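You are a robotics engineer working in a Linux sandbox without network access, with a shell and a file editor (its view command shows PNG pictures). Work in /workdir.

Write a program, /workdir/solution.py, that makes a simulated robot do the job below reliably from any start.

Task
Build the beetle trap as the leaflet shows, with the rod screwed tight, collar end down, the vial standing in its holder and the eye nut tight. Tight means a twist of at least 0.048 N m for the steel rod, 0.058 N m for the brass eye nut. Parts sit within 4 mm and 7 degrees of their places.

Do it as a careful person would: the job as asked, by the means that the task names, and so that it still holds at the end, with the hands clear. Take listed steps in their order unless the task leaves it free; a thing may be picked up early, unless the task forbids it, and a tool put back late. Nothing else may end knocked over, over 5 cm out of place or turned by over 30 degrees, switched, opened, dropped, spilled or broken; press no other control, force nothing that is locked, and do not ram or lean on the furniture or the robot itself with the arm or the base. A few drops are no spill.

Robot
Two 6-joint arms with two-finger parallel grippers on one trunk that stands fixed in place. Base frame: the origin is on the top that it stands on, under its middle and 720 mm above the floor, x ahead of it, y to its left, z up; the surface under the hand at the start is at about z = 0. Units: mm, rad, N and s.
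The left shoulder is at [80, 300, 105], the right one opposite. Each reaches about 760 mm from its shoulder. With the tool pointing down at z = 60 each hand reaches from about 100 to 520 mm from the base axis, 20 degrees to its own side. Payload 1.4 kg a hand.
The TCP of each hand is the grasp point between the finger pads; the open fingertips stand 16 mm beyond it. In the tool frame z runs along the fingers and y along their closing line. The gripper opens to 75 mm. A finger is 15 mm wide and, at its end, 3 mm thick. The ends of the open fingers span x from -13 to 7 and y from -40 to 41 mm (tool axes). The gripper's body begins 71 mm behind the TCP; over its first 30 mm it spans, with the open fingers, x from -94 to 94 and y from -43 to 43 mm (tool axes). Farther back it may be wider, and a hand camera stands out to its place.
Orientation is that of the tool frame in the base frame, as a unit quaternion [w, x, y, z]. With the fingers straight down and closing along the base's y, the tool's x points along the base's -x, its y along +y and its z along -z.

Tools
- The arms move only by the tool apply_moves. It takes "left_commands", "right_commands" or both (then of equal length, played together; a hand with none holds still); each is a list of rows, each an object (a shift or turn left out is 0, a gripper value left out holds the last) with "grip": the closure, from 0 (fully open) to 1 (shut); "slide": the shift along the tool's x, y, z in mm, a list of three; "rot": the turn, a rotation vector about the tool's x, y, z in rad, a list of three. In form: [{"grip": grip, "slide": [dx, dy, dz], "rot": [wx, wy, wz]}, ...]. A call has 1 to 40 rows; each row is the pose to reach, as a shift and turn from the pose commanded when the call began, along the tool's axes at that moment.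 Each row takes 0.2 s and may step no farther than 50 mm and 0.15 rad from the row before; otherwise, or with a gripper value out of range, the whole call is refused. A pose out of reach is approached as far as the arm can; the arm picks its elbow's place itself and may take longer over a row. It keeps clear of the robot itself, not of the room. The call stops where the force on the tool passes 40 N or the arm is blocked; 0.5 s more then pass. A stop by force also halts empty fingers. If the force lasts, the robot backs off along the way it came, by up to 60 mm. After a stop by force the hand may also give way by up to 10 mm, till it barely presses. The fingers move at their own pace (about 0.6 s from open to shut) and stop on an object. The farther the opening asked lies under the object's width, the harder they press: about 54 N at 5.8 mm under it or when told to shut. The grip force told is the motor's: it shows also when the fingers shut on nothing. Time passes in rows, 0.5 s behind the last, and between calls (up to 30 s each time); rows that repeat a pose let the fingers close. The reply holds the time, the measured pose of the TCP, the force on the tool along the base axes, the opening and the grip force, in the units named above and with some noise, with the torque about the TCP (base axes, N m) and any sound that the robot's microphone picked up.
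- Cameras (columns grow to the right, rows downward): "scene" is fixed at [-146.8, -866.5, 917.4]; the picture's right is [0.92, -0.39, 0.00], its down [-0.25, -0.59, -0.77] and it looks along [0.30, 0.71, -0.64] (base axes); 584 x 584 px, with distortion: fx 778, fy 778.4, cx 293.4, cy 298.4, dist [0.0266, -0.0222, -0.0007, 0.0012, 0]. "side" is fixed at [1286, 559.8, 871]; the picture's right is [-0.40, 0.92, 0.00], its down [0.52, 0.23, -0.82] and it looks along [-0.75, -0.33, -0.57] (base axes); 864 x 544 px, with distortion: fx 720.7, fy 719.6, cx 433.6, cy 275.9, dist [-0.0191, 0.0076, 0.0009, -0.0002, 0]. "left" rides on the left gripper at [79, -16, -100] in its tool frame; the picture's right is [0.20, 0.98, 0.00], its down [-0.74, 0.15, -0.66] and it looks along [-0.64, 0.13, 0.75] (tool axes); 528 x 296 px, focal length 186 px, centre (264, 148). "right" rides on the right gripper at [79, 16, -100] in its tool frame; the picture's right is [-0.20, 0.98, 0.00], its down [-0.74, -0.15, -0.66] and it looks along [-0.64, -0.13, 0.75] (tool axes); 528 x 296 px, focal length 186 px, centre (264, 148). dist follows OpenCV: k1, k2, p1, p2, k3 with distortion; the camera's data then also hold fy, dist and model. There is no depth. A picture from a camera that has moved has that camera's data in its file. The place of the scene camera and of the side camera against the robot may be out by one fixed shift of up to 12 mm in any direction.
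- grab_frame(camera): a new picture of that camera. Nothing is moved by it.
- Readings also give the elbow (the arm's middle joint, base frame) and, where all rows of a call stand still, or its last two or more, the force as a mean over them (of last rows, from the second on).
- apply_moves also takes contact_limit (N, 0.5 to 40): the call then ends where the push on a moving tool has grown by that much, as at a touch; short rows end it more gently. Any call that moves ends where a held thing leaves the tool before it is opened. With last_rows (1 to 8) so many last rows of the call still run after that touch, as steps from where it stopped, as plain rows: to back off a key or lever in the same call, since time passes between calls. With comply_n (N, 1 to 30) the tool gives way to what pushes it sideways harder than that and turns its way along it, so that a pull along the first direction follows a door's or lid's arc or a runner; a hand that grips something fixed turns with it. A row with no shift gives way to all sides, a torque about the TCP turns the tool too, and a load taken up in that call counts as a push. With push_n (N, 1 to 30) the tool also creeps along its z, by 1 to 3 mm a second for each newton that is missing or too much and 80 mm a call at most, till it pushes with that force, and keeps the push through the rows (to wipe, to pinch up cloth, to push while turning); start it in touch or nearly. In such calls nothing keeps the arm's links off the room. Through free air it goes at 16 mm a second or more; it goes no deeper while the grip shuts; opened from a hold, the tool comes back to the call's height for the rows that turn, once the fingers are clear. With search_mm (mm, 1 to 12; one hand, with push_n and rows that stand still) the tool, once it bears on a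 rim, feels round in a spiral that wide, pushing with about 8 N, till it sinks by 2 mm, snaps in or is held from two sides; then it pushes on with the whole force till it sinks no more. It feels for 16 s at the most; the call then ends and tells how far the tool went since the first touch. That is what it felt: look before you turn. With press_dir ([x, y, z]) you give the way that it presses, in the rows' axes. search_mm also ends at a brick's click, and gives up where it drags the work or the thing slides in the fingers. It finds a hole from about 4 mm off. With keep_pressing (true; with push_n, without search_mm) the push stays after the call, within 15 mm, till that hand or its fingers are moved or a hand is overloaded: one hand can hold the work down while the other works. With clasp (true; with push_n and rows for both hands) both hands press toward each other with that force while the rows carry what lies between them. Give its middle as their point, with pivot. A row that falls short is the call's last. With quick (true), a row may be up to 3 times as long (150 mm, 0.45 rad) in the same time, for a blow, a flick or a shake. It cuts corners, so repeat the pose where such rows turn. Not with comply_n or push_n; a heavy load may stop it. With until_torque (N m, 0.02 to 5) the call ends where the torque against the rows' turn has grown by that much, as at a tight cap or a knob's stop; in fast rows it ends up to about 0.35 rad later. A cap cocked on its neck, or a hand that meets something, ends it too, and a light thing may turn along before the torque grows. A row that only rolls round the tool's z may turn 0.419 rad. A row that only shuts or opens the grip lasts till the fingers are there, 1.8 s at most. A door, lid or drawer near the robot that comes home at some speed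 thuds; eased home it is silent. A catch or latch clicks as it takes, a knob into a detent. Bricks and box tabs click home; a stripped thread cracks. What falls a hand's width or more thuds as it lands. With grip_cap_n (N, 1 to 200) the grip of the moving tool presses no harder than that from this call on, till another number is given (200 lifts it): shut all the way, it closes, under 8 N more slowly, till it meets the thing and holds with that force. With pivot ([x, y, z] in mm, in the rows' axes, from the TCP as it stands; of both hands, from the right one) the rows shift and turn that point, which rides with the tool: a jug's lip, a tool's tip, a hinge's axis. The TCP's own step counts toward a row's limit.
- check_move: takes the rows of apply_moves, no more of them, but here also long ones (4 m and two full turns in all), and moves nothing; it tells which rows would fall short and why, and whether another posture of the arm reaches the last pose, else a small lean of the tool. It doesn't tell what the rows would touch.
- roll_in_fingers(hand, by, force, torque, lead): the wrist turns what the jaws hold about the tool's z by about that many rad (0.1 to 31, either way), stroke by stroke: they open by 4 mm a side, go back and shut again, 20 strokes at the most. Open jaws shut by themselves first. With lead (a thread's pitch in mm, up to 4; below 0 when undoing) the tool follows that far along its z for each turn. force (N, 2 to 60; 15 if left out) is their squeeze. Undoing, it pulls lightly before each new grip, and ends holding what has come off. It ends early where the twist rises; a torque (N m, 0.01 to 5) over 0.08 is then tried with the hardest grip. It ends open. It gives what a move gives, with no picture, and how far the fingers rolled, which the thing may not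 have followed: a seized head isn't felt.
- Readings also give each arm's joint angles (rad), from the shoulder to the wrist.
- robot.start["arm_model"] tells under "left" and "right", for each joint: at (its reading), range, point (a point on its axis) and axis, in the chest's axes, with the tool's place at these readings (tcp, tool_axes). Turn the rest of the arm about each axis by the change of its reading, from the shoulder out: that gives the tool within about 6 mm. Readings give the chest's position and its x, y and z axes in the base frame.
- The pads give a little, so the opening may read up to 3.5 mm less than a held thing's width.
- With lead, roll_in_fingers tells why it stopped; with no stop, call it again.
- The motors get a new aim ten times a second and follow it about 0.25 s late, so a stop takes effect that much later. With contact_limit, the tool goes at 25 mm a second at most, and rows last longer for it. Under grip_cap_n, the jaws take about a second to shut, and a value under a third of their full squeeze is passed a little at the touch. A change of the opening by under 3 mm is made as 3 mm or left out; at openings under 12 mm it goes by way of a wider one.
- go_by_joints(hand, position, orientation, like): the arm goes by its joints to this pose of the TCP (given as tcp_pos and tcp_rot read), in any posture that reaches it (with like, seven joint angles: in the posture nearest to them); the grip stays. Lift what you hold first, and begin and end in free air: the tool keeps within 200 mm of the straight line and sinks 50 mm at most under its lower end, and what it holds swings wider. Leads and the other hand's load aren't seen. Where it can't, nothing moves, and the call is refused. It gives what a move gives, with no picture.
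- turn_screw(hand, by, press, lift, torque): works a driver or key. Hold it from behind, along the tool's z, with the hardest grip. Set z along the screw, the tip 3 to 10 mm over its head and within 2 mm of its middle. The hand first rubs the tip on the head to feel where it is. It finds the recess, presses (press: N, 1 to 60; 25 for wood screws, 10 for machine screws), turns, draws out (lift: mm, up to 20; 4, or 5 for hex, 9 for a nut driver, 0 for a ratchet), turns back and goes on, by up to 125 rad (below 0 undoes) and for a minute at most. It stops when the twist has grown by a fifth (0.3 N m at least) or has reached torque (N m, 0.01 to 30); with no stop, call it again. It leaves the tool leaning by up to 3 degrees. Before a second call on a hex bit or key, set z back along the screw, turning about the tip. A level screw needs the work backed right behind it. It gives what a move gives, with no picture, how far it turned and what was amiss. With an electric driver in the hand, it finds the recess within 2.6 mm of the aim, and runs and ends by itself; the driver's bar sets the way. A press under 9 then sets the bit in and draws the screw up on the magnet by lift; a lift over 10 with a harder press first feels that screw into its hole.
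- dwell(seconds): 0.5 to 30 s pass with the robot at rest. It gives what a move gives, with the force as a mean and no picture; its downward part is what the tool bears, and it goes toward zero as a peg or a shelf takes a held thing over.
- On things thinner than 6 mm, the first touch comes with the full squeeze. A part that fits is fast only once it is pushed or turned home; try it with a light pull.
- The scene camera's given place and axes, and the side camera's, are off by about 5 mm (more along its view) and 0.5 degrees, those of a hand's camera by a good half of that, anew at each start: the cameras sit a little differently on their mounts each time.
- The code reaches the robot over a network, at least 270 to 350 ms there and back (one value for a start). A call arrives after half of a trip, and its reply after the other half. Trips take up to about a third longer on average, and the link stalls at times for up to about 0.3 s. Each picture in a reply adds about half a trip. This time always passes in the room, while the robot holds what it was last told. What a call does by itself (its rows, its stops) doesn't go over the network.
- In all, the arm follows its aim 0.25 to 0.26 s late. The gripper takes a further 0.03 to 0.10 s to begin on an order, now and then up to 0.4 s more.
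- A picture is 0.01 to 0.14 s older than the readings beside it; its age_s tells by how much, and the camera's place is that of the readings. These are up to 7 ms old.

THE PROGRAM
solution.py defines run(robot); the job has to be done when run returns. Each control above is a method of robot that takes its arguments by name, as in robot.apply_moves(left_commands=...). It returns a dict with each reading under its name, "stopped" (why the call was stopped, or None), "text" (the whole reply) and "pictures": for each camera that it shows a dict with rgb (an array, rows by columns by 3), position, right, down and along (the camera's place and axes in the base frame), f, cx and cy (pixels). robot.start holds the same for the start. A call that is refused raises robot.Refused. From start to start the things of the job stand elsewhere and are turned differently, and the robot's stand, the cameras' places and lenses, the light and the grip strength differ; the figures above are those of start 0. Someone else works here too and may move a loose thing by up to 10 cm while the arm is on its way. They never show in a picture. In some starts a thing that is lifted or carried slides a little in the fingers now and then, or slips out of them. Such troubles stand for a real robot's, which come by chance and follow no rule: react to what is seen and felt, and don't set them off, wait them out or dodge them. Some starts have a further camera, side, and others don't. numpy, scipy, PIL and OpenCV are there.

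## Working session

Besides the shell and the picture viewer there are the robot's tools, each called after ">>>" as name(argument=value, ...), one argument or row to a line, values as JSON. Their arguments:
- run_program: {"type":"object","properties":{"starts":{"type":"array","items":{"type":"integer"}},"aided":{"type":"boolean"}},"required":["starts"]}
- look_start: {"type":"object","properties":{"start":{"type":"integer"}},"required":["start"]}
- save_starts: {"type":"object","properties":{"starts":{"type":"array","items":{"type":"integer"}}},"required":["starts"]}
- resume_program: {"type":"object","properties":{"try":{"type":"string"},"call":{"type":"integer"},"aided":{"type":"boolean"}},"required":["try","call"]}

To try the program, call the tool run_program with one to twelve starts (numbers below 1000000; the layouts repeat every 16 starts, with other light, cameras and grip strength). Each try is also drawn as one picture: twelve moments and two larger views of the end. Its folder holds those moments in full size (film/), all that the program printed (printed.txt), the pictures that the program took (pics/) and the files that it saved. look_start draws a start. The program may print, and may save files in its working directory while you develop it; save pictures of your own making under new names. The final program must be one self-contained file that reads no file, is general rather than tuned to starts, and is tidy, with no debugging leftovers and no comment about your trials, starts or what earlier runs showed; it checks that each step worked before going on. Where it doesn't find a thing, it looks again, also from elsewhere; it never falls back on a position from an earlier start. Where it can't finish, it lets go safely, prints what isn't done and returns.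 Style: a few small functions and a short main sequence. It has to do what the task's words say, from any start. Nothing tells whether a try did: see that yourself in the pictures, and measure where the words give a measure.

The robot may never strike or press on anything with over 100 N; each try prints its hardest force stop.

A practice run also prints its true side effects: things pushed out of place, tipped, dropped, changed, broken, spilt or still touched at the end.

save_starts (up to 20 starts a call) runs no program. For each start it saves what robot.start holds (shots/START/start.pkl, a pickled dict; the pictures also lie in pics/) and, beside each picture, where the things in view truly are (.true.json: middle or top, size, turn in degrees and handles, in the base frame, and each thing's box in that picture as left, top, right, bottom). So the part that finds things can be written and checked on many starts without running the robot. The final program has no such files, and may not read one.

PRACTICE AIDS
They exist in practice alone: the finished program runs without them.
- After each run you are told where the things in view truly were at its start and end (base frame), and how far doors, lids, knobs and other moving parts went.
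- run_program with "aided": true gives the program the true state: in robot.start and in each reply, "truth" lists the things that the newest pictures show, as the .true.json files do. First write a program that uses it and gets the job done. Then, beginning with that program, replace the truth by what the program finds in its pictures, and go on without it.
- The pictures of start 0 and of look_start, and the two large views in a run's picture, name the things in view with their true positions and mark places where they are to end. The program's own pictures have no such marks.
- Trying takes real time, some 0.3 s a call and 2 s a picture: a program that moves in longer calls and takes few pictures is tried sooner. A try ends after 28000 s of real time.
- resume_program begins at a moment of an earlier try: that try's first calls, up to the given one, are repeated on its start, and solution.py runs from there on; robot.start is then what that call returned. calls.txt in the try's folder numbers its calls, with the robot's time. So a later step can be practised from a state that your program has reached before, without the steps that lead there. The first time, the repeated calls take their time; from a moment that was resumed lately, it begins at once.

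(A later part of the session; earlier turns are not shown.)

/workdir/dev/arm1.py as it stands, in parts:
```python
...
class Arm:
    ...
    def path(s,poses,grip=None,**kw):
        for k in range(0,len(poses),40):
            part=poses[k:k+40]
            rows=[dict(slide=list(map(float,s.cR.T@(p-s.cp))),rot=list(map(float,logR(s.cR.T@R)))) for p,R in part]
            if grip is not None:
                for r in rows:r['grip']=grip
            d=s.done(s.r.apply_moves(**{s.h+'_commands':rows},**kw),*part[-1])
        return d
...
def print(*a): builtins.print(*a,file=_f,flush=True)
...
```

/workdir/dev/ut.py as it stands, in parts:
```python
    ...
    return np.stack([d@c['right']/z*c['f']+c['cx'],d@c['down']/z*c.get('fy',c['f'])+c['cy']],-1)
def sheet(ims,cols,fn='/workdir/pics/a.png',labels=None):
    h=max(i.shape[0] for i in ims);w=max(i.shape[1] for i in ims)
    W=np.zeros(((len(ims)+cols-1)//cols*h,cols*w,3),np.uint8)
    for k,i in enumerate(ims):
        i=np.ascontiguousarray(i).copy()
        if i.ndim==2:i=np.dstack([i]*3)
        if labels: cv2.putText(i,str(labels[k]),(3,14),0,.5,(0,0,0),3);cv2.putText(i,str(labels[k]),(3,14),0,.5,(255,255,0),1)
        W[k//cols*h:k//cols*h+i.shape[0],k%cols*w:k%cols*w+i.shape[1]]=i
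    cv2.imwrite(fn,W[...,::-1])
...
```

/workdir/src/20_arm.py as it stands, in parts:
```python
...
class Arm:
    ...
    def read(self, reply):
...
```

View /workdir/start0/pics/000_scene.png

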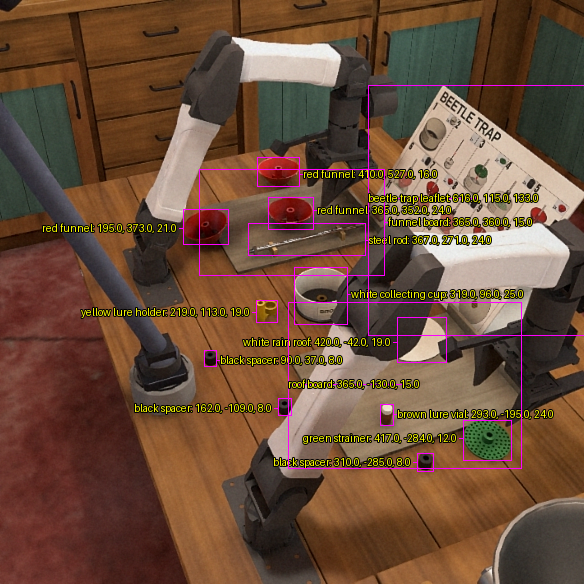

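View /workdir/start0/pics/000_side.png

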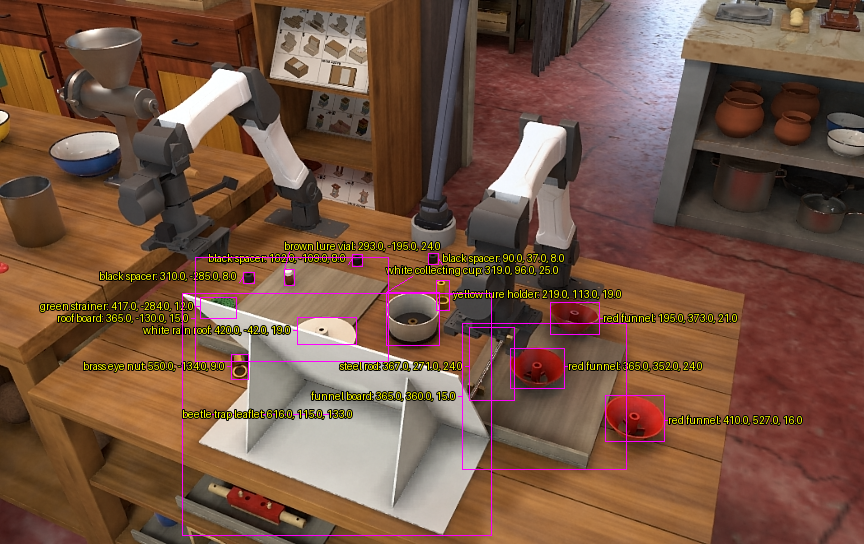

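>>> run_program(
  starts=[0,1,2,3,4,5,6,7,8,9,10,11],
  aided=true,
)

```text
start 0: the program ran to its end; ended at 85 s after 58 calls; force stops 0; side effects: none; picture: runs/007_start0/film.png
truly, at the start (base frame, mm): white collecting cup middle [319.0, 96.0, 25.0], turned -5.0 degrees; green strainer middle [417.0, -284.0, 12.0], turned -86.0 degrees; black spacer middle [162.0, -109.0, 8.0], turned -149.0 degrees; red funnel middle [195.0, 373.0, 21.0], turned -144.0 degrees; black spacer middle [90.0, 37.0, 8.0], turned -151.0 degrees; red funnel middle [365.0, 352.0, 24.0], turned -90.0 degrees; black spacer middle [310.0, -285.0, 8.0], turned 102.0 degrees; red funnel middle [410.0, 527.0, 16.0], turned 107.0 degrees; yellow lure holder middle [219.0, 113.0, 19.0], turned 29.0 degrees; brown lure vial middle [293.0, -195.0, 24.0], turned 61.0 degrees; white rain roof middle [420.0, -42.0, 19.0], turned -176.0 degrees; steel rod middle [367.0, 271.0, 24.0], turned -90.0 degrees; brass eye nut middle [550.0, -134.0, 9.0], turned 132.0 degrees; funnel board middle [365.0, 360.0, 15.0], turned -90.0 degrees; roof board middle [365.0, -130.0, 15.0], turned -90.0 degrees; beetle trap leaflet middle [616.0, 115.0, 133.0], turned -90.0 degrees
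truly, at the end (base frame, mm): white collecting cup middle [319.0, 96.0, 25.0], turned -5.0 degrees; green strainer middle [417.0, -284.0, 12.0], turned -86.0 degrees; black spacer middle [162.0, -109.0, 8.0], turned -149.0 degrees; red funnel middle [195.0, 373.0, 21.0], turned -144.0 degrees; black spacer middle [90.0, 37.0, 8.0], turned -151.0 degrees; red funnel middle [365.0, 352.0, 24.0], turned -90.0 degrees; black spacer middle [310.0, -285.0, 8.0], turned 102.0 degrees; red funnel middle [410.0, 527.0, 16.0], turned 107.0 degrees; yellow lure holder middle [219.0, 113.0, 19.0], turned 29.0 degrees; brown lure vial middle [293.0, -195.0, 24.0], turned 61.0 degrees; white rain roof middle [420.0, -42.0, 19.0], turned -176.0 degrees; steel rod middle [367.0, 271.0, 24.0], turned -90.0 degrees; brass eye nut middle [550.0, -134.0, 9.0], turned 132.0 degrees; funnel board middle [365.0, 360.0, 15.0], turned -90.0 degrees; roof board middle [365.0, -130.0, 15.0], turned -90.0 degrees; corn mill crank middle [160.0, -579.0, 185.0], turned to -0.0 degrees (shut 0.0, open 360.0)
truly, parts that move: corn mill crank turns from 0 (shut) to 360 (open) degrees: -0 at the start, -0 to -0 on the way, -0 at the end

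start 1: the program ran to its end; ended at 89 s after 58 calls; force stops 0; side effects: none; picture: runs/007_start1/film.png
truly, at the start (base frame, mm): white collecting cup middle [360.0, 29.0, 25.0], turned 40.0 degrees; green strainer middle [123.0, -45.0, 8.0], turned 21.0 degrees; black spacer middle [243.0, -95.0, 8.0], turned -92.0 degrees; red funnel middle [194.0, 405.0, 16.0], turned -119.0 degrees; black spacer middle [374.0, -77.0, 8.0], turned -56.0 degrees; red funnel middle [365.0, 252.0, 24.0], turned -90.0 degrees; black spacer middle [223.0, -345.0, 16.0], turned 66.0 degrees; red funnel middle [448.0, 393.0, 21.0], turned -102.0 degrees; yellow lure holder middle [526.0, -397.0, 19.0], turned -46.0 degrees; brown lure vial middle [261.0, -379.0, 16.0], turned 85.0 degrees; white rain roof middle [427.0, -278.0, 19.0], turned 179.0 degrees; steel rod middle [367.0, 171.0, 24.0], turned -90.0 degrees; brass eye nut middle [486.0, -37.0, 9.0], turned 161.0 degrees; funnel board middle [365.0, 260.0, 15.0], turned -90.0 degrees; roof board middle [365.0, -230.0, 15.0], turned -90.0 degrees; beetle trap leaflet middle [616.0, 15.0, 133.0], turned -90.0 degrees
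truly, at the end (base frame, mm): white collecting cup middle [360.0, 29.0, 25.0], turned 40.0 degrees; green strainer middle [123.0, -45.0, 8.0], turned 21.0 degrees; black spacer middle [243.0, -95.0, 8.0], turned -92.0 degrees; red funnel middle [194.0, 405.0, 16.0], turned -119.0 degrees; black spacer middle [374.0, -77.0, 8.0], turned -56.0 degrees; red funnel middle [365.0, 252.0, 24.0], turned -90.0 degrees; black spacer middle [223.0, -345.0, 16.0], turned 66.0 degrees; red funnel middle [448.0, 393.0, 21.0], turned -102.0 degrees; yellow lure holder middle [526.0, -397.0, 19.0], turned -46.0 degrees; brown lure vial middle [261.0, -379.0, 16.0], turned 85.0 degrees; white rain roof middle [427.0, -278.0, 19.0], turned 179.0 degrees; steel rod middle [367.0, 171.0, 24.0], turned -90.0 degrees; brass eye nut middle [486.0, -37.0, 9.0], turned 161.0 degrees; funnel board middle [365.0, 260.0, 15.0], turned -90.0 degrees; roof board middle [365.0, -230.0, 15.0], turned -90.0 degrees; beetle trap leaflet middle [616.0, 15.0, 133.0], turned -90.0 degrees
truly, parts that move: corn mill crank turns from 0 (shut) to 360 (open) degrees: -0 at the start, -0 to -0 on the way, -0 at the end

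start 2: the program ran to its end; ended at 82 s after 58 calls; force stops 0; side effects: none; picture: runs/007_start2/film.png
truly, at the start (base frame, mm): white collecting cup middle [296.0, 97.0, 25.0], turned -54.0 degrees; green strainer middle [113.0, -106.0, 8.0], turned -84.0 degrees; black spacer middle [286.0, -86.0, 16.0], turned 142.0 degrees; red funnel middle [237.0, 371.0, 24.0], turned -132.0 degrees; black spacer middle [287.0, -130.0, 16.0], turned -30.0 degrees; red funnel middle [365.0, 302.0, 24.0], turned -90.0 degrees; black spacer middle [302.0, -330.0, 8.0], turned 91.0 degrees; red funnel middle [434.0, 423.0, 24.0], turned 109.0 degrees; yellow lure holder middle [500.0, -316.0, 24.0], turned -96.0 degrees; brown lure vial middle [267.0, -281.0, 24.0], turned -34.0 degrees; white rain roof middle [430.0, -135.0, 19.0], turned -90.0 degrees; steel rod middle [367.0, 221.0, 24.0], turned -90.0 degrees; brass eye nut middle [481.0, -10.0, 9.0], turned -169.0 degrees; funnel board middle [365.0, 310.0, 15.0], turned -90.0 degrees; roof board middle [365.0, -180.0, 15.0], turned -90.0 degrees; beetle trap leaflet middle [616.0, 65.0, 133.0], turned -90.0 degrees
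truly, at the end (base frame, mm): white collecting cup middle [296.0, 97.0, 25.0], turned -54.0 degrees; green strainer middle [113.0, -106.0, 8.0], turned -84.0 degrees; black spacer middle [286.0, -86.0, 16.0], turned 142.0 degrees; red funnel middle [237.0, 371.0, 24.0], turned -132.0 degrees; black spacer middle [287.0, -130.0, 16.0], turned -30.0 degrees; red funnel middle [365.0, 302.0, 24.0], turned -90.0 degrees; black spacer middle [302.0, -330.0, 8.0], turned 91.0 degrees; red funnel middle [434.0, 423.0, 24.0], turned 109.0 degrees; yellow lure holder middle [500.0, -316.0, 24.0], turned -96.0 degrees; brown lure vial middle [267.0, -281.0, 24.0], turned -34.0 degrees; white rain roof middle [430.0, -135.0, 19.0], turned -90.0 degrees; steel rod middle [367.0, 221.0, 24.0], turned -90.0 degrees; brass eye nut middle [481.0, -10.0, 9.0], turned -169.0 degrees; funnel board middle [365.0, 310.0, 15.0], turned -90.0 degrees; roof board middle [365.0, -180.0, 15.0], turned -90.0 degrees; corn mill crank middle [160.0, -629.0, 185.0], turned to -0.0 degrees (shut 0.0, open 360.0)
truly, parts that move: corn mill crank turns from 0 (shut) to 360 (open) degrees: -0 at the start, -0 to -0 on the way, -0 at the end

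start 3: the program ran to its end; ended at 88 s after 58 calls; force stops 0; side effects: none; picture: runs/007_start3/film.png
truly, at the start (base frame, mm): white collecting cup middle [367.0, -166.0, 25.0], turned -82.0 degrees; green strainer middle [305.0, -409.0, 16.0], turned -41.0 degrees; black spacer middle [232.0, -132.0, 8.0], turned -74.0 degrees; red funnel middle [194.0, 110.0, 21.0], turned -105.0 degrees; black spacer middle [290.0, -312.0, 16.0], turned -175.0 degrees; red funnel middle [336.0, 62.0, 24.0], turned 47.0 degrees; black spacer middle [252.0, -569.0, 8.0], turned 85.0 degrees; red funnel middle [442.0, 239.0, 16.0], turned 151.0 degrees; yellow lure holder middle [456.0, -519.0, 27.0], turned -75.0 degrees; brown lure vial middle [292.0, -544.0, 24.0], turned -164.0 degrees; white rain roof middle [430.0, -385.0, 19.0], turned -90.0 degrees; steel rod middle [367.0, -29.0, 24.0], turned -90.0 degrees; brass eye nut middle [192.0, -577.0, 9.0], turned -112.0 degrees; roof board middle [365.0, -430.0, 15.0], turned -90.0 degrees; beetle trap leaflet middle [616.0, -185.0, 133.0], turned -90.0 degrees; funnel board middle [365.0, 60.0, 15.0], turned -90.0 degrees
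truly, at the end (base frame, mm): white collecting cup middle [367.0, -166.0, 25.0], turned -82.0 degrees; green strainer middle [305.0, -409.0, 16.0], turned -41.0 degrees; black spacer middle [232.0, -132.0, 8.0], turned -74.0 degrees; red funnel middle [194.0, 110.0, 21.0], turned -105.0 degrees; black spacer middle [290.0, -312.0, 16.0], turned -175.0 degrees; red funnel middle [336.0, 62.0, 24.0], turned 47.0 degrees; black spacer middle [252.0, -569.0, 8.0], turned 85.0 degrees; red funnel middle [442.0, 239.0, 16.0], turned 151.0 degrees; yellow lure holder middle [456.0, -519.0, 27.0], turned -75.0 degrees; brown lure vial middle [292.0, -544.0, 24.0], turned -164.0 degrees; white rain roof middle [430.0, -385.0, 19.0], turned -90.0 degrees; steel rod middle [367.0, -29.0, 24.0], turned -90.0 degrees; brass eye nut middle [192.0, -577.0, 9.0], turned -112.0 degrees; roof board middle [365.0, -430.0, 15.0], turned -90.0 degrees; beetle trap leaflet middle [616.0, -185.0, 133.0], turned -90.0 degrees; funnel board middle [365.0, 60.0, 15.0], turned -90.0 degrees

start 4: the program ran to its end; ended at 86 s after 58 calls; force stops 0; side effects: none; picture: runs/007_start4/film.png
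truly, at the start (base frame, mm): white collecting cup middle [294.0, 119.0, 25.0], turned -177.0 degrees; green strainer middle [142.0, -3.0, 8.0], turned -61.0 degrees; black spacer middle [249.0, 37.0, 8.0], turned -148.0 degrees; red funnel middle [149.0, 191.0, 16.0], turned 86.0 degrees; black spacer middle [302.0, 28.0, 8.0], turned -28.0 degrees; red funnel middle [315.0, 384.0, 24.0], turned 105.0 degrees; black spacer middle [231.0, -188.0, 16.0], turned -32.0 degrees; red funnel middle [507.0, 551.0, 16.0], turned 14.0 degrees; yellow lure holder middle [517.0, -280.0, 19.0], turned -122.0 degrees; brown lure vial middle [296.0, -201.0, 24.0], turned -47.0 degrees; white rain roof middle [414.0, -19.0, 19.0], turned 179.0 degrees; steel rod middle [367.0, 271.0, 24.0], turned -90.0 degrees; brass eye nut middle [394.0, -182.0, 17.0], turned 115.0 degrees; funnel board middle [365.0, 360.0, 15.0], turned -90.0 degrees; roof board middle [365.0, -130.0, 15.0], turned -90.0 degrees; beetle trap leaflet middle [616.0, 115.0, 133.0], turned -90.0 degrees
truly, at the end (base frame, mm): white collecting cup middle [294.0, 119.0, 25.0], turned -177.0 degrees; green strainer middle [142.0, -3.0, 8.0], turned -61.0 degrees; black spacer middle [249.0, 37.0, 8.0], turned -148.0 degrees; red funnel middle [149.0, 191.0, 16.0], turned 86.0 degrees; black spacer middle [302.0, 28.0, 8.0], turned -28.0 degrees; red funnel middle [315.0, 384.0, 24.0], turned 105.0 degrees; black spacer middle [231.0, -188.0, 16.0], turned -32.0 degrees; red funnel middle [507.0, 551.0, 16.0], turned 14.0 degrees; yellow lure holder middle [517.0, -280.0, 19.0], turned -122.0 degrees; brown lure vial middle [296.0, -201.0, 24.0], turned -47.0 degrees; white rain roof middle [414.0, -19.0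, 19.0], turned 179.0 degrees; steel rod middle [367.0, 271.0, 24.0], turned -90.0 degrees; brass eye nut middle [394.0, -182.0, 17.0], turned 115.0 degrees; funnel board middle [365.0, 360.0, 15.0], turned -90.0 degrees; roof board middle [365.0, -130.0, 15.0], turned -90.0 degrees; corn mill crank middle [160.0, -579.0, 185.0], turned to -0.0 degrees (shut 0.0, open 360.0)
truly, parts that move: corn mill crank turns from 0 (shut) to 360 (open) degrees: -0 at the start, -0 to -0 on the way, -0 at the end

start 5: the program ran to its end; ended at 86 s after 58 calls; force stops 0; side effects: none; picture: runs/007_start5/film.png
truly, at the start (base frame, mm): white collecting cup middle [390.0, 62.0, 25.0], turned -79.0 degrees; green strainer middle [238.0, 114.0, 8.0], turned 41.0 degrees; black spacer middle [190.0, -228.0, 9.0], turned -89.0 degrees; red funnel middle [199.0, 362.0, 22.0], turned -77.0 degrees; black spacer middle [149.0, -347.0, 8.0], turned -41.0 degrees; red funnel middle [407.0, 297.0, 24.0], turned 171.0 degrees; black spacer middle [248.0, -295.0, 16.0], turned 81.0 degrees; red funnel middle [341.0, 466.0, 16.0], turned -158.0 degrees; yellow lure holder middle [335.0, -280.0, 27.0], turned 108.0 degrees; brown lure vial middle [256.0, -333.0, 16.0], turned 18.0 degrees; white rain roof middle [430.0, -135.0, 19.0], turned -90.0 degrees; steel rod middle [367.0, 221.0, 24.0], turned -90.0 degrees; brass eye nut middle [195.0, -54.0, 12.0], turned 145.0 degrees; funnel board middle [365.0, 310.0, 15.0], turned -90.0 degrees; roof board middle [365.0, -180.0, 15.0], turned -90.0 degrees; beetle trap leaflet middle [616.0, 65.0, 133.0], turned -90.0 degrees
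truly, at the end (base frame, mm): white collecting cup middle [390.0, 62.0, 25.0], turned -79.0 degrees; green strainer middle [238.0, 114.0, 8.0], turned 41.0 degrees; black spacer middle [190.0, -228.0, 9.0], turned -89.0 degrees; red funnel middle [199.0, 362.0, 22.0], turned -77.0 degrees; black spacer middle [149.0, -347.0, 8.0], turned -41.0 degrees; red funnel middle [407.0, 297.0, 24.0], turned 171.0 degrees; black spacer middle [248.0, -295.0, 16.0], turned 81.0 degrees; red funnel middle [341.0, 466.0, 16.0], turned -158.0 degrees; yellow lure holder middle [335.0, -280.0, 27.0], turned 108.0 degrees; brown lure vial middle [256.0, -333.0, 16.0], turned 18.0 degrees; white rain roof middle [430.0, -135.0, 19.0], turned -90.0 degrees; steel rod middle [367.0, 221.0, 24.0], turned -90.0 degrees; brass eye nut middle [195.0, -54.0, 12.0], turned 145.0 degrees; funnel board middle [365.0, 310.0, 15.0], turned -90.0 degrees; roof board middle [365.0, -180.0, 15.0], turned -90.0 degrees; corn mill crank middle [160.0, -629.0, 185.0], turned to -0.0 degrees (shut 0.0, open 360.0)
truly, parts that move: corn mill crank turns from 0 (shut) to 360 (open) degrees: -0 at the start, -0 to -0 on the way, -0 at the end

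start 6: the program ran to its end; ended at 88 s after 58 calls; force stops 0; side effects: none; picture: runs/007_start6/film.png
truly, at the start (base frame, mm): white collecting cup middle [329.0, 25.0, 25.0], turned 124.0 degrees; green strainer middle [377.0, -409.0, 8.0], turned 153.0 degrees; black spacer middle [219.0, -139.0, 16.0], turned 61.0 degrees; red funnel middle [130.0, 78.0, 16.0], turned 86.0 degrees; black spacer middle [230.0, -76.0, 8.0], turned 106.0 degrees; red funnel middle [318.0, 289.0, 24.0], turned 6.0 degrees; black spacer middle [232.0, -291.0, 16.0], turned 168.0 degrees; red funnel middle [465.0, 446.0, 16.0], turned 49.0 degrees; yellow lure holder middle [154.0, -383.0, 19.0], turned -70.0 degrees; brown lure vial middle [285.0, -386.0, 9.0], turned 2.0 degrees; white rain roof middle [430.0, -185.0, 19.0], turned -90.0 degrees; steel rod middle [367.0, 171.0, 24.0], turned -90.0 degrees; brass eye nut middle [227.0, -251.0, 17.0], turned 55.0 degrees; funnel board middle [365.0, 260.0, 15.0], turned -90.0 degrees; roof board middle [365.0, -230.0, 15.0], turned -90.0 degrees; beetle trap leaflet middle [616.0, 15.0, 133.0], turned -90.0 degrees
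truly, at the end (base frame, mm): white collecting cup middle [329.0, 25.0, 25.0], turned 124.0 degrees; green strainer middle [377.0, -409.0, 8.0], turned 153.0 degrees; black spacer middle [219.0, -139.0, 16.0], turned 61.0 degrees; red funnel middle [130.0, 78.0, 16.0], turned 86.0 degrees; black spacer middle [230.0, -76.0, 8.0], turned 106.0 degrees; red funnel middle [318.0, 289.0, 24.0], turned 6.0 degrees; black spacer middle [232.0, -291.0, 16.0], turned 168.0 degrees; red funnel middle [465.0, 446.0, 16.0], turned 49.0 degrees; yellow lure holder middle [154.0, -383.0, 19.0], turned -70.0 degrees; brown lure vial middle [285.0, -386.0, 9.0], turned 2.0 degrees; white rain roof middle [430.0, -185.0, 19.0], turned -90.0 degrees; steel rod middle [367.0, 171.0, 24.0], turned -90.0 degrees; brass eye nut middle [227.0, -251.0, 17.0], turned 55.0 degrees; funnel board middle [365.0, 260.0, 15.0], turned -90.0 degrees; roof board middle [365.0, -230.0, 15.0], turned -90.0 degrees; beetle trap leaflet middle [616.0, 15.0, 133.0], turned -90.0 degrees
truly, parts that move: corn mill crank turns from 0 (shut) to 360 (open) degrees: -0 at the start, -0 to -0 on the way, -0 at the end

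start 7: the program ran to its end; ended at 82 s after 58 calls; force stops 0; side effects: none; picture: runs/007_start7/film.png
truly, at the start (base frame, mm): white collecting cup middle [323.0, 13.0, 25.0], turned 99.0 degrees; green strainer middle [145.0, -396.0, 8.0], turned 48.0 degrees; black spacer middle [506.0, -406.0, 8.0], turned -98.0 degrees; red funnel middle [127.0, 140.0, 16.0], turned 122.0 degrees; black spacer middle [408.0, -341.0, 16.0], turned 173.0 degrees; red funnel middle [365.0, 252.0, 24.0], turned -90.0 degrees; black spacer middle [256.0, -378.0, 8.0], turned -44.0 degrees; red funnel middle [467.0, 375.0, 24.0], turned -96.0 degrees; yellow lure holder middle [193.0, -111.0, 23.0], turned 132.0 degrees; brown lure vial middle [293.0, -295.0, 24.0], turned -166.0 degrees; white rain roof middle [437.0, -145.0, 19.0], turned 84.0 degrees; steel rod middle [367.0, 171.0, 24.0], turned -90.0 degrees; brass eye nut middle [491.0, -268.0, 17.0], turned 143.0 degrees; funnel board middle [365.0, 260.0, 15.0], turned -90.0 degrees; roof board middle [365.0, -230.0, 15.0], turned -90.0 degrees; beetle trap leaflet middle [616.0, 15.0, 133.0], turned -90.0 degrees
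truly, at the end (base frame, mm): white collecting cup middle [323.0, 13.0, 25.0], turned 99.0 degrees; green strainer middle [145.0, -396.0, 8.0], turned 48.0 degrees; black spacer middle [506.0, -406.0, 8.0], turned -98.0 degrees; red funnel middle [127.0, 140.0, 16.0], turned 122.0 degrees; black spacer middle [408.0, -341.0, 16.0], turned 173.0 degrees; red funnel middle [365.0, 252.0, 24.0], turned -90.0 degrees; black spacer middle [256.0, -378.0, 8.0], turned -44.0 degrees; red funnel middle [467.0, 375.0, 24.0], turned -96.0 degrees; yellow lure holder middle [193.0, -111.0, 23.0], turned 132.0 degrees; brown lure vial middle [293.0, -295.0, 24.0], turned -166.0 degrees; white rain roof middle [437.0, -145.0, 19.0], turned 84.0 degrees; steel rod middle [367.0, 171.0, 24.0], turned -90.0 degrees; brass eye nut middle [491.0, -268.0, 17.0], turned 143.0 degrees; roof board middle [365.0, -230.0, 15.0], turned -90.0 degrees; funnel board middle [365.0, 260.0, 15.0], turned -90.0 degrees; beetle trap leaflet middle [616.0, 15.0, 133.0], turned -90.0 degrees
truly, parts that move: corn mill crank turns from 0 (shut) to 360 (open) degrees: -0 at the start, -0 to -0 on the way, -0 at the end

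start 8: the program ran to its end; ended at 87 s after 58 calls; force stops 0; side effects: none; picture: runs/007_start8/film.png
truly, at the start (base frame, mm): white collecting cup middle [373.0, -102.0, 25.0], turned 52.0 degrees; green strainer middle [141.0, -473.0, 8.0], turned 168.0 degrees; black spacer middle [387.0, -400.0, 16.0], turned -94.0 degrees; red funnel middle [199.0, 185.0, 22.0], turned 164.0 degrees; black spacer middle [214.0, -115.0, 8.0], turned -169.0 degrees; red funnel middle [405.0, 161.0, 24.0], turned -94.0 degrees; black spacer middle [294.0, -484.0, 8.0], turned 166.0 degrees; red funnel middle [421.0, 359.0, 16.0], turned 61.0 degrees; yellow lure holder middle [137.0, -229.0, 19.0], turned 179.0 degrees; brown lure vial middle [228.0, -481.0, 16.0], turned 29.0 degrees; white rain roof middle [443.0, -287.0, 19.0], turned -90.0 degrees; steel rod middle [367.0, 71.0, 24.0], turned -90.0 degrees; brass eye nut middle [304.0, -369.0, 17.0], turned -23.0 degrees; roof board middle [365.0, -330.0, 15.0], turned -90.0 degrees; funnel board middle [365.0, 160.0, 15.0], turned -90.0 degrees; beetle trap leaflet middle [616.0, -85.0, 133.0], turned -90.0 degrees
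truly, at the end (base frame, mm): white collecting cup middle [373.0, -102.0, 25.0], turned 52.0 degrees; green strainer middle [141.0, -473.0, 8.0], turned 168.0 degrees; black spacer middle [387.0, -400.0, 16.0], turned -94.0 degrees; red funnel middle [199.0, 185.0, 22.0], turned 164.0 degrees; black spacer middle [214.0, -115.0, 8.0], turned -169.0 degrees; red funnel middle [405.0, 161.0, 24.0], turned -94.0 degrees; black spacer middle [294.0, -484.0, 8.0], turned 166.0 degrees; red funnel middle [421.0, 359.0, 16.0], turned 61.0 degrees; yellow lure holder middle [137.0, -229.0, 19.0], turned 179.0 degrees; brown lure vial middle [228.0, -481.0, 16.0], turned 29.0 degrees; white rain roof middle [443.0, -287.0, 19.0], turned -90.0 degrees; steel rod middle [367.0, 71.0, 24.0], turned -90.0 degrees; brass eye nut middle [304.0, -369.0, 17.0], turned -23.0 degrees; roof board middle [365.0, -330.0, 15.0], turned -90.0 degrees; funnel board middle [365.0, 160.0, 15.0], turned -90.0 degrees; beetle trap leaflet middle [616.0, -85.0, 133.0], turned -90.0 degrees

start 9: the program ran to its end; ended at 86 s after 58 calls; force stops 0; side effects: none; picture: runs/007_start9/film.png
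truly, at the start (base frame, mm): white collecting cup middle [329.0, -158.0, 25.0], turned -60.0 degrees; green strainer middle [394.0, -532.0, 16.0], turned 148.0 degrees; black spacer middle [276.0, -262.0, 8.0], turned 149.0 degrees; red funnel middle [194.0, 182.0, 21.0], turned -27.0 degrees; black spacer middle [585.0, -432.0, 8.0], turned -18.0 degrees; red funnel middle [329.0, 107.0, 24.0], turned -88.0 degrees; black spacer middle [243.0, -525.0, 16.0], turned -90.0 degrees; red funnel middle [445.0, 197.0, 21.0], turned 0.0 degrees; yellow lure holder middle [75.0, -511.0, 19.0], turned 108.0 degrees; brown lure vial middle [314.0, -549.0, 24.0], turned 101.0 degrees; white rain roof middle [430.0, -385.0, 19.0], turned -90.0 degrees; steel rod middle [367.0, -29.0, 24.0], turned -90.0 degrees; brass eye nut middle [368.0, -617.0, 9.0], turned 92.0 degrees; corn mill crank middle [160.0, -879.0, 185.0], turned to -0.0 degrees (shut 0.0, open 360.0); funnel board middle [365.0, 60.0, 15.0], turned -90.0 degrees; roof board middle [365.0, -430.0, 15.0], turned -90.0 degrees
truly, at the end (base frame, mm): white collecting cup middle [329.0, -158.0, 25.0], turned -60.0 degrees; green strainer middle [394.0, -532.0, 16.0], turned 148.0 degrees; black spacer middle [276.0, -262.0, 8.0], turned 149.0 degrees; red funnel middle [194.0, 182.0, 21.0], turned -27.0 degrees; black spacer middle [585.0, -432.0, 8.0], turned -18.0 degrees; red funnel middle [402.0, 109.0, 24.0], turned -88.0 degrees; black spacer middle [243.0, -525.0, 16.0], turned -90.0 degrees; red funnel middle [445.0, 197.0, 21.0], turned 0.0 degrees; yellow lure holder middle [75.0, -511.0, 19.0], turned 108.0 degrees; brown lure vial middle [314.0, -549.0, 24.0], turned 101.0 degrees; white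 rain roof middle [430.0, -385.0, 19.0], turned -90.0 degrees; steel rod middle [367.0, -29.0, 24.0], turned -90.0 degrees; brass eye nut middle [368.0, -617.0, 9.0], turned 92.0 degrees; roof board middle [365.0, -430.0, 15.0], turned -90.0 degrees; funnel board middle [365.0, 60.0, 15.0], turned -90.0 degrees; beetle trap leaflet middle [616.0, -185.0, 133.0], turned -90.0 degrees
truly, parts that move: corn mill crank turns from 0 (shut) to 360 (open) degrees: -0 at the start, -0 to -0 on the way, -0 at the end

start 10: the program ran to its end; ended at 84 s after 58 calls; force stops 0; side effects: none; picture: runs/007_start10/film.png
truly, at the start (base frame, mm): white collecting cup middle [382.0, 87.0, 25.0], turned -107.0 degrees; green strainer middle [76.0, -86.0, 8.0], turned -172.0 degrees; black spacer middle [260.0, -328.0, 8.0], turned 146.0 degrees; red funnel middle [211.0, 412.0, 24.0], turned -36.0 degrees; black spacer middle [232.0, 81.0, 8.0], turned -150.0 degrees; red funnel middle [365.0, 352.0, 24.0], turned -90.0 degrees; black spacer middle [266.0, -225.0, 16.0], turned -94.0 degrees; red funnel middle [460.0, 422.0, 24.0], turned -90.0 degrees; yellow lure holder middle [159.0, -105.0, 19.0], turned -50.0 degrees; brown lure vial middle [278.0, -189.0, 24.0], turned 0.0 degrees; white rain roof middle [430.0, -85.0, 19.0], turned -90.0 degrees; steel rod middle [367.0, 271.0, 24.0], turned -90.0 degrees; brass eye nut middle [425.0, -304.0, 9.0], turned 79.0 degrees; funnel board middle [365.0, 360.0, 15.0], turned -90.0 degrees; roof board middle [365.0, -130.0, 15.0], turned -90.0 degrees; beetle trap leaflet middle [616.0, 115.0, 133.0], turned -90.0 degrees
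truly, at the end (base frame, mm): white collecting cup middle [382.0, 87.0, 25.0], turned -107.0 degrees; green strainer middle [76.0, -86.0, 8.0], turned -172.0 degrees; black spacer middle [260.0, -328.0, 8.0], turned 146.0 degrees; red funnel middle [211.0, 412.0, 24.0], turned -36.0 degrees; black spacer middle [232.0, 81.0, 8.0], turned -150.0 degrees; red funnel middle [365.0, 352.0, 24.0], turned -90.0 degrees; black spacer middle [266.0, -225.0, 16.0], turned -94.0 degrees; red funnel middle [460.0, 422.0, 24.0], turned -90.0 degrees; yellow lure holder middle [159.0, -105.0, 19.0], turned -50.0 degrees; brown lure vial middle [278.0, -189.0, 24.0], turned 0.0 degrees; white rain roof middle [430.0, -85.0, 19.0], turned -90.0 degrees; steel rod middle [367.0, 271.0, 24.0], turned -90.0 degrees; brass eye nut middle [425.0, -304.0, 9.0], turned 79.0 degrees; funnel board middle [365.0, 360.0, 15.0], turned -90.0 degrees; roof board middle [365.0, -130.0, 15.0], turned -90.0 degrees; corn mill crank middle [160.0, -579.0, 185.0], turned to -0.0 degrees (shut 0.0, open 360.0)
truly, parts that move: corn mill crank turns from 0 (shut) to 360 (open) degrees: -0 at the start, -0 to -0 on the way, -0 at the end

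start 11: the program ran to its end; ended at 82 s after 58 calls; force stops 0; side effects: none; picture: runs/007_start11/film.png
truly, at the start (base frame, mm): white collecting cup middle [333.0, 159.0, 25.0], turned 100.0 degrees; green strainer middle [303.0, -78.0, 16.0], turned 151.0 degrees; black spacer middle [391.0, 56.0, 8.0], turned 59.0 degrees; red funnel middle [267.0, 422.0, 24.0], turned -90.0 degrees; black spacer middle [426.0, -235.0, 16.0], turned -136.0 degrees; red funnel middle [365.0, 352.0, 24.0], turned -90.0 degrees; black spacer middle [268.0, -241.0, 16.0], turned 148.0 degrees; red funnel middle [377.0, 471.0, 24.0], turned 92.0 degrees; yellow lure holder middle [410.0, -360.0, 19.0], turned -156.0 degrees; brown lure vial middle [314.0, -280.0, 16.0], turned 31.0 degrees; white rain roof middle [430.0, -85.0, 19.0], turned -90.0 degrees; steel rod middle [367.0, 271.0, 24.0], turned -90.0 degrees; brass eye nut middle [195.0, -124.0, 9.0], turned 176.0 degrees; funnel board middle [365.0, 360.0, 15.0], turned -90.0 degrees; roof board middle [365.0, -130.0, 15.0], turned -90.0 degrees; beetle trap leaflet middle [616.0, 115.0, 133.0], turned -90.0 degrees
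truly, at the end (base frame, mm): white collecting cup middle [333.0, 159.0, 25.0], turned 100.0 degrees; black spacer middle [391.0, 56.0, 8.0], turned 59.0 degrees; red funnel middle [267.0, 422.0, 24.0], turned -90.0 degrees; black spacer middle [426.0, -235.0, 16.0], turned -136.0 degrees; red funnel middle [365.0, 352.0, 24.0], turned -90.0 degrees; black spacer middle [268.0, -241.0, 16.0], turned 148.0 degrees; red funnel middle [377.0, 471.0, 24.0], turned 92.0 degrees; yellow lure holder middle [410.0, -360.0, 19.0], turned -156.0 degrees; brown lure vial middle [314.0, -280.0, 16.0], turned 31.0 degrees; white rain roof middle [430.0, -85.0, 19.0], turned -90.0 degrees; steel rod middle [367.0, 271.0, 24.0], turned -90.0 degrees; brass eye nut middle [195.0, -124.0, 9.0], turned 176.0 degrees; funnel board middle [365.0, 360.0, 15.0], turned -90.0 degrees; roof board middle [365.0, -130.0, 15.0], turned -90.0 degrees; corn mill crank middle [160.0, -579.0, 185.0], turned to -0.0 degrees (shut 0.0, open 360.0); beetle trap leaflet middle [616.0, 115.0, 133.0], turned -90.0 degrees
truly, parts that move: corn mill crank turns from 0 (shut) to 360 (open) degrees: -0 at the start, -0 to -0 on the way, -0 at the end
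```

```bash
cd /workdir && ls runs/007_start0 && cat runs/007_start0/out.txt && cat > dev/dv.py <<'E'
"""dev helpers: load sources offline, load logs"""
import glob,pickle,time,sys,os
__name__0=__name__
def source(upto='99'):
    return ''.join(open(f).read()+'\n\n' for f in sorted(glob.glob('/workdir/src/*.py')) if os.path.basename(f)[:2]<=upto)
import numpy as np, cv2
np.set_printoptions(precision=2,suppress=True,linewidth=200)
for _f in sorted(glob.glob('/workdir/src/*.py')): exec(compile(open(_f).read(),_f,'exec'),globals())
def note(*a): print(*a)
def keep(*a,**k): pass
def load(run): return pickle.load(open(glob.glob(f'/workdir/runs/{run}/log.pkl')[0],'rb'))
def sheet(ims,cols,fn='/workdir/pics/a.png',labels=None,scale=1):
    if scale!=1: ims=[cv2.resize(np.ascontiguousarray(i),None,fx=scale,fy=scale,interpolation=cv2.INTER_AREA if scale<1 else cv2.INTER_CUBIC) for i in ims]
    h=max(i.shape[0] for i in ims);w=max(i.shape[1] for i in ims)
    W=np.zeros(((len(ims)+cols-1)//cols*h,cols*w,3),np.uint8)
    for k,i in enumerate(ims):
        i=np.ascontiguousarray(i).copy()
        if i.ndim==2:i=np.dstack([i]*3)
        if labels: cv2.putText(i,str(labels[k]),(3,14),0,.45,(0,0,0),3);cv2.putText(i,str(labels[k]),(3,14),0,.45,(255,255,0),1)
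        W[k//cols*h:k//cols*h+i.shape[0],k%cols*w:k%cols*w+i.shape[1]]=i
    cv2.imwrite(fn,W[...,::-1])
def crop(im,uv,r,size=320):
    s=size/(2*r);M=np.array([[s,0,size/2-s*uv[0]],[0,s,size/2-s*uv[1]]])
    return cv2.warpAffine(im,M,(size,size),flags=cv2.INTER_CUBIC)
E
cat > /tmp/a.py <<'E'
from dv import *
s,L,K=load('007_start5')
sheet([k[2]['v']['__view__']['rgb'] for k in K[:14]],3,scale=.8,labels=list(range(14)))
E
./py /tmp/a.py
```

```text
calls.txt
film
film.png
log.pkl
out.txt
pics
printed.txt
solution.py
[58] real 91 cpu 0
```

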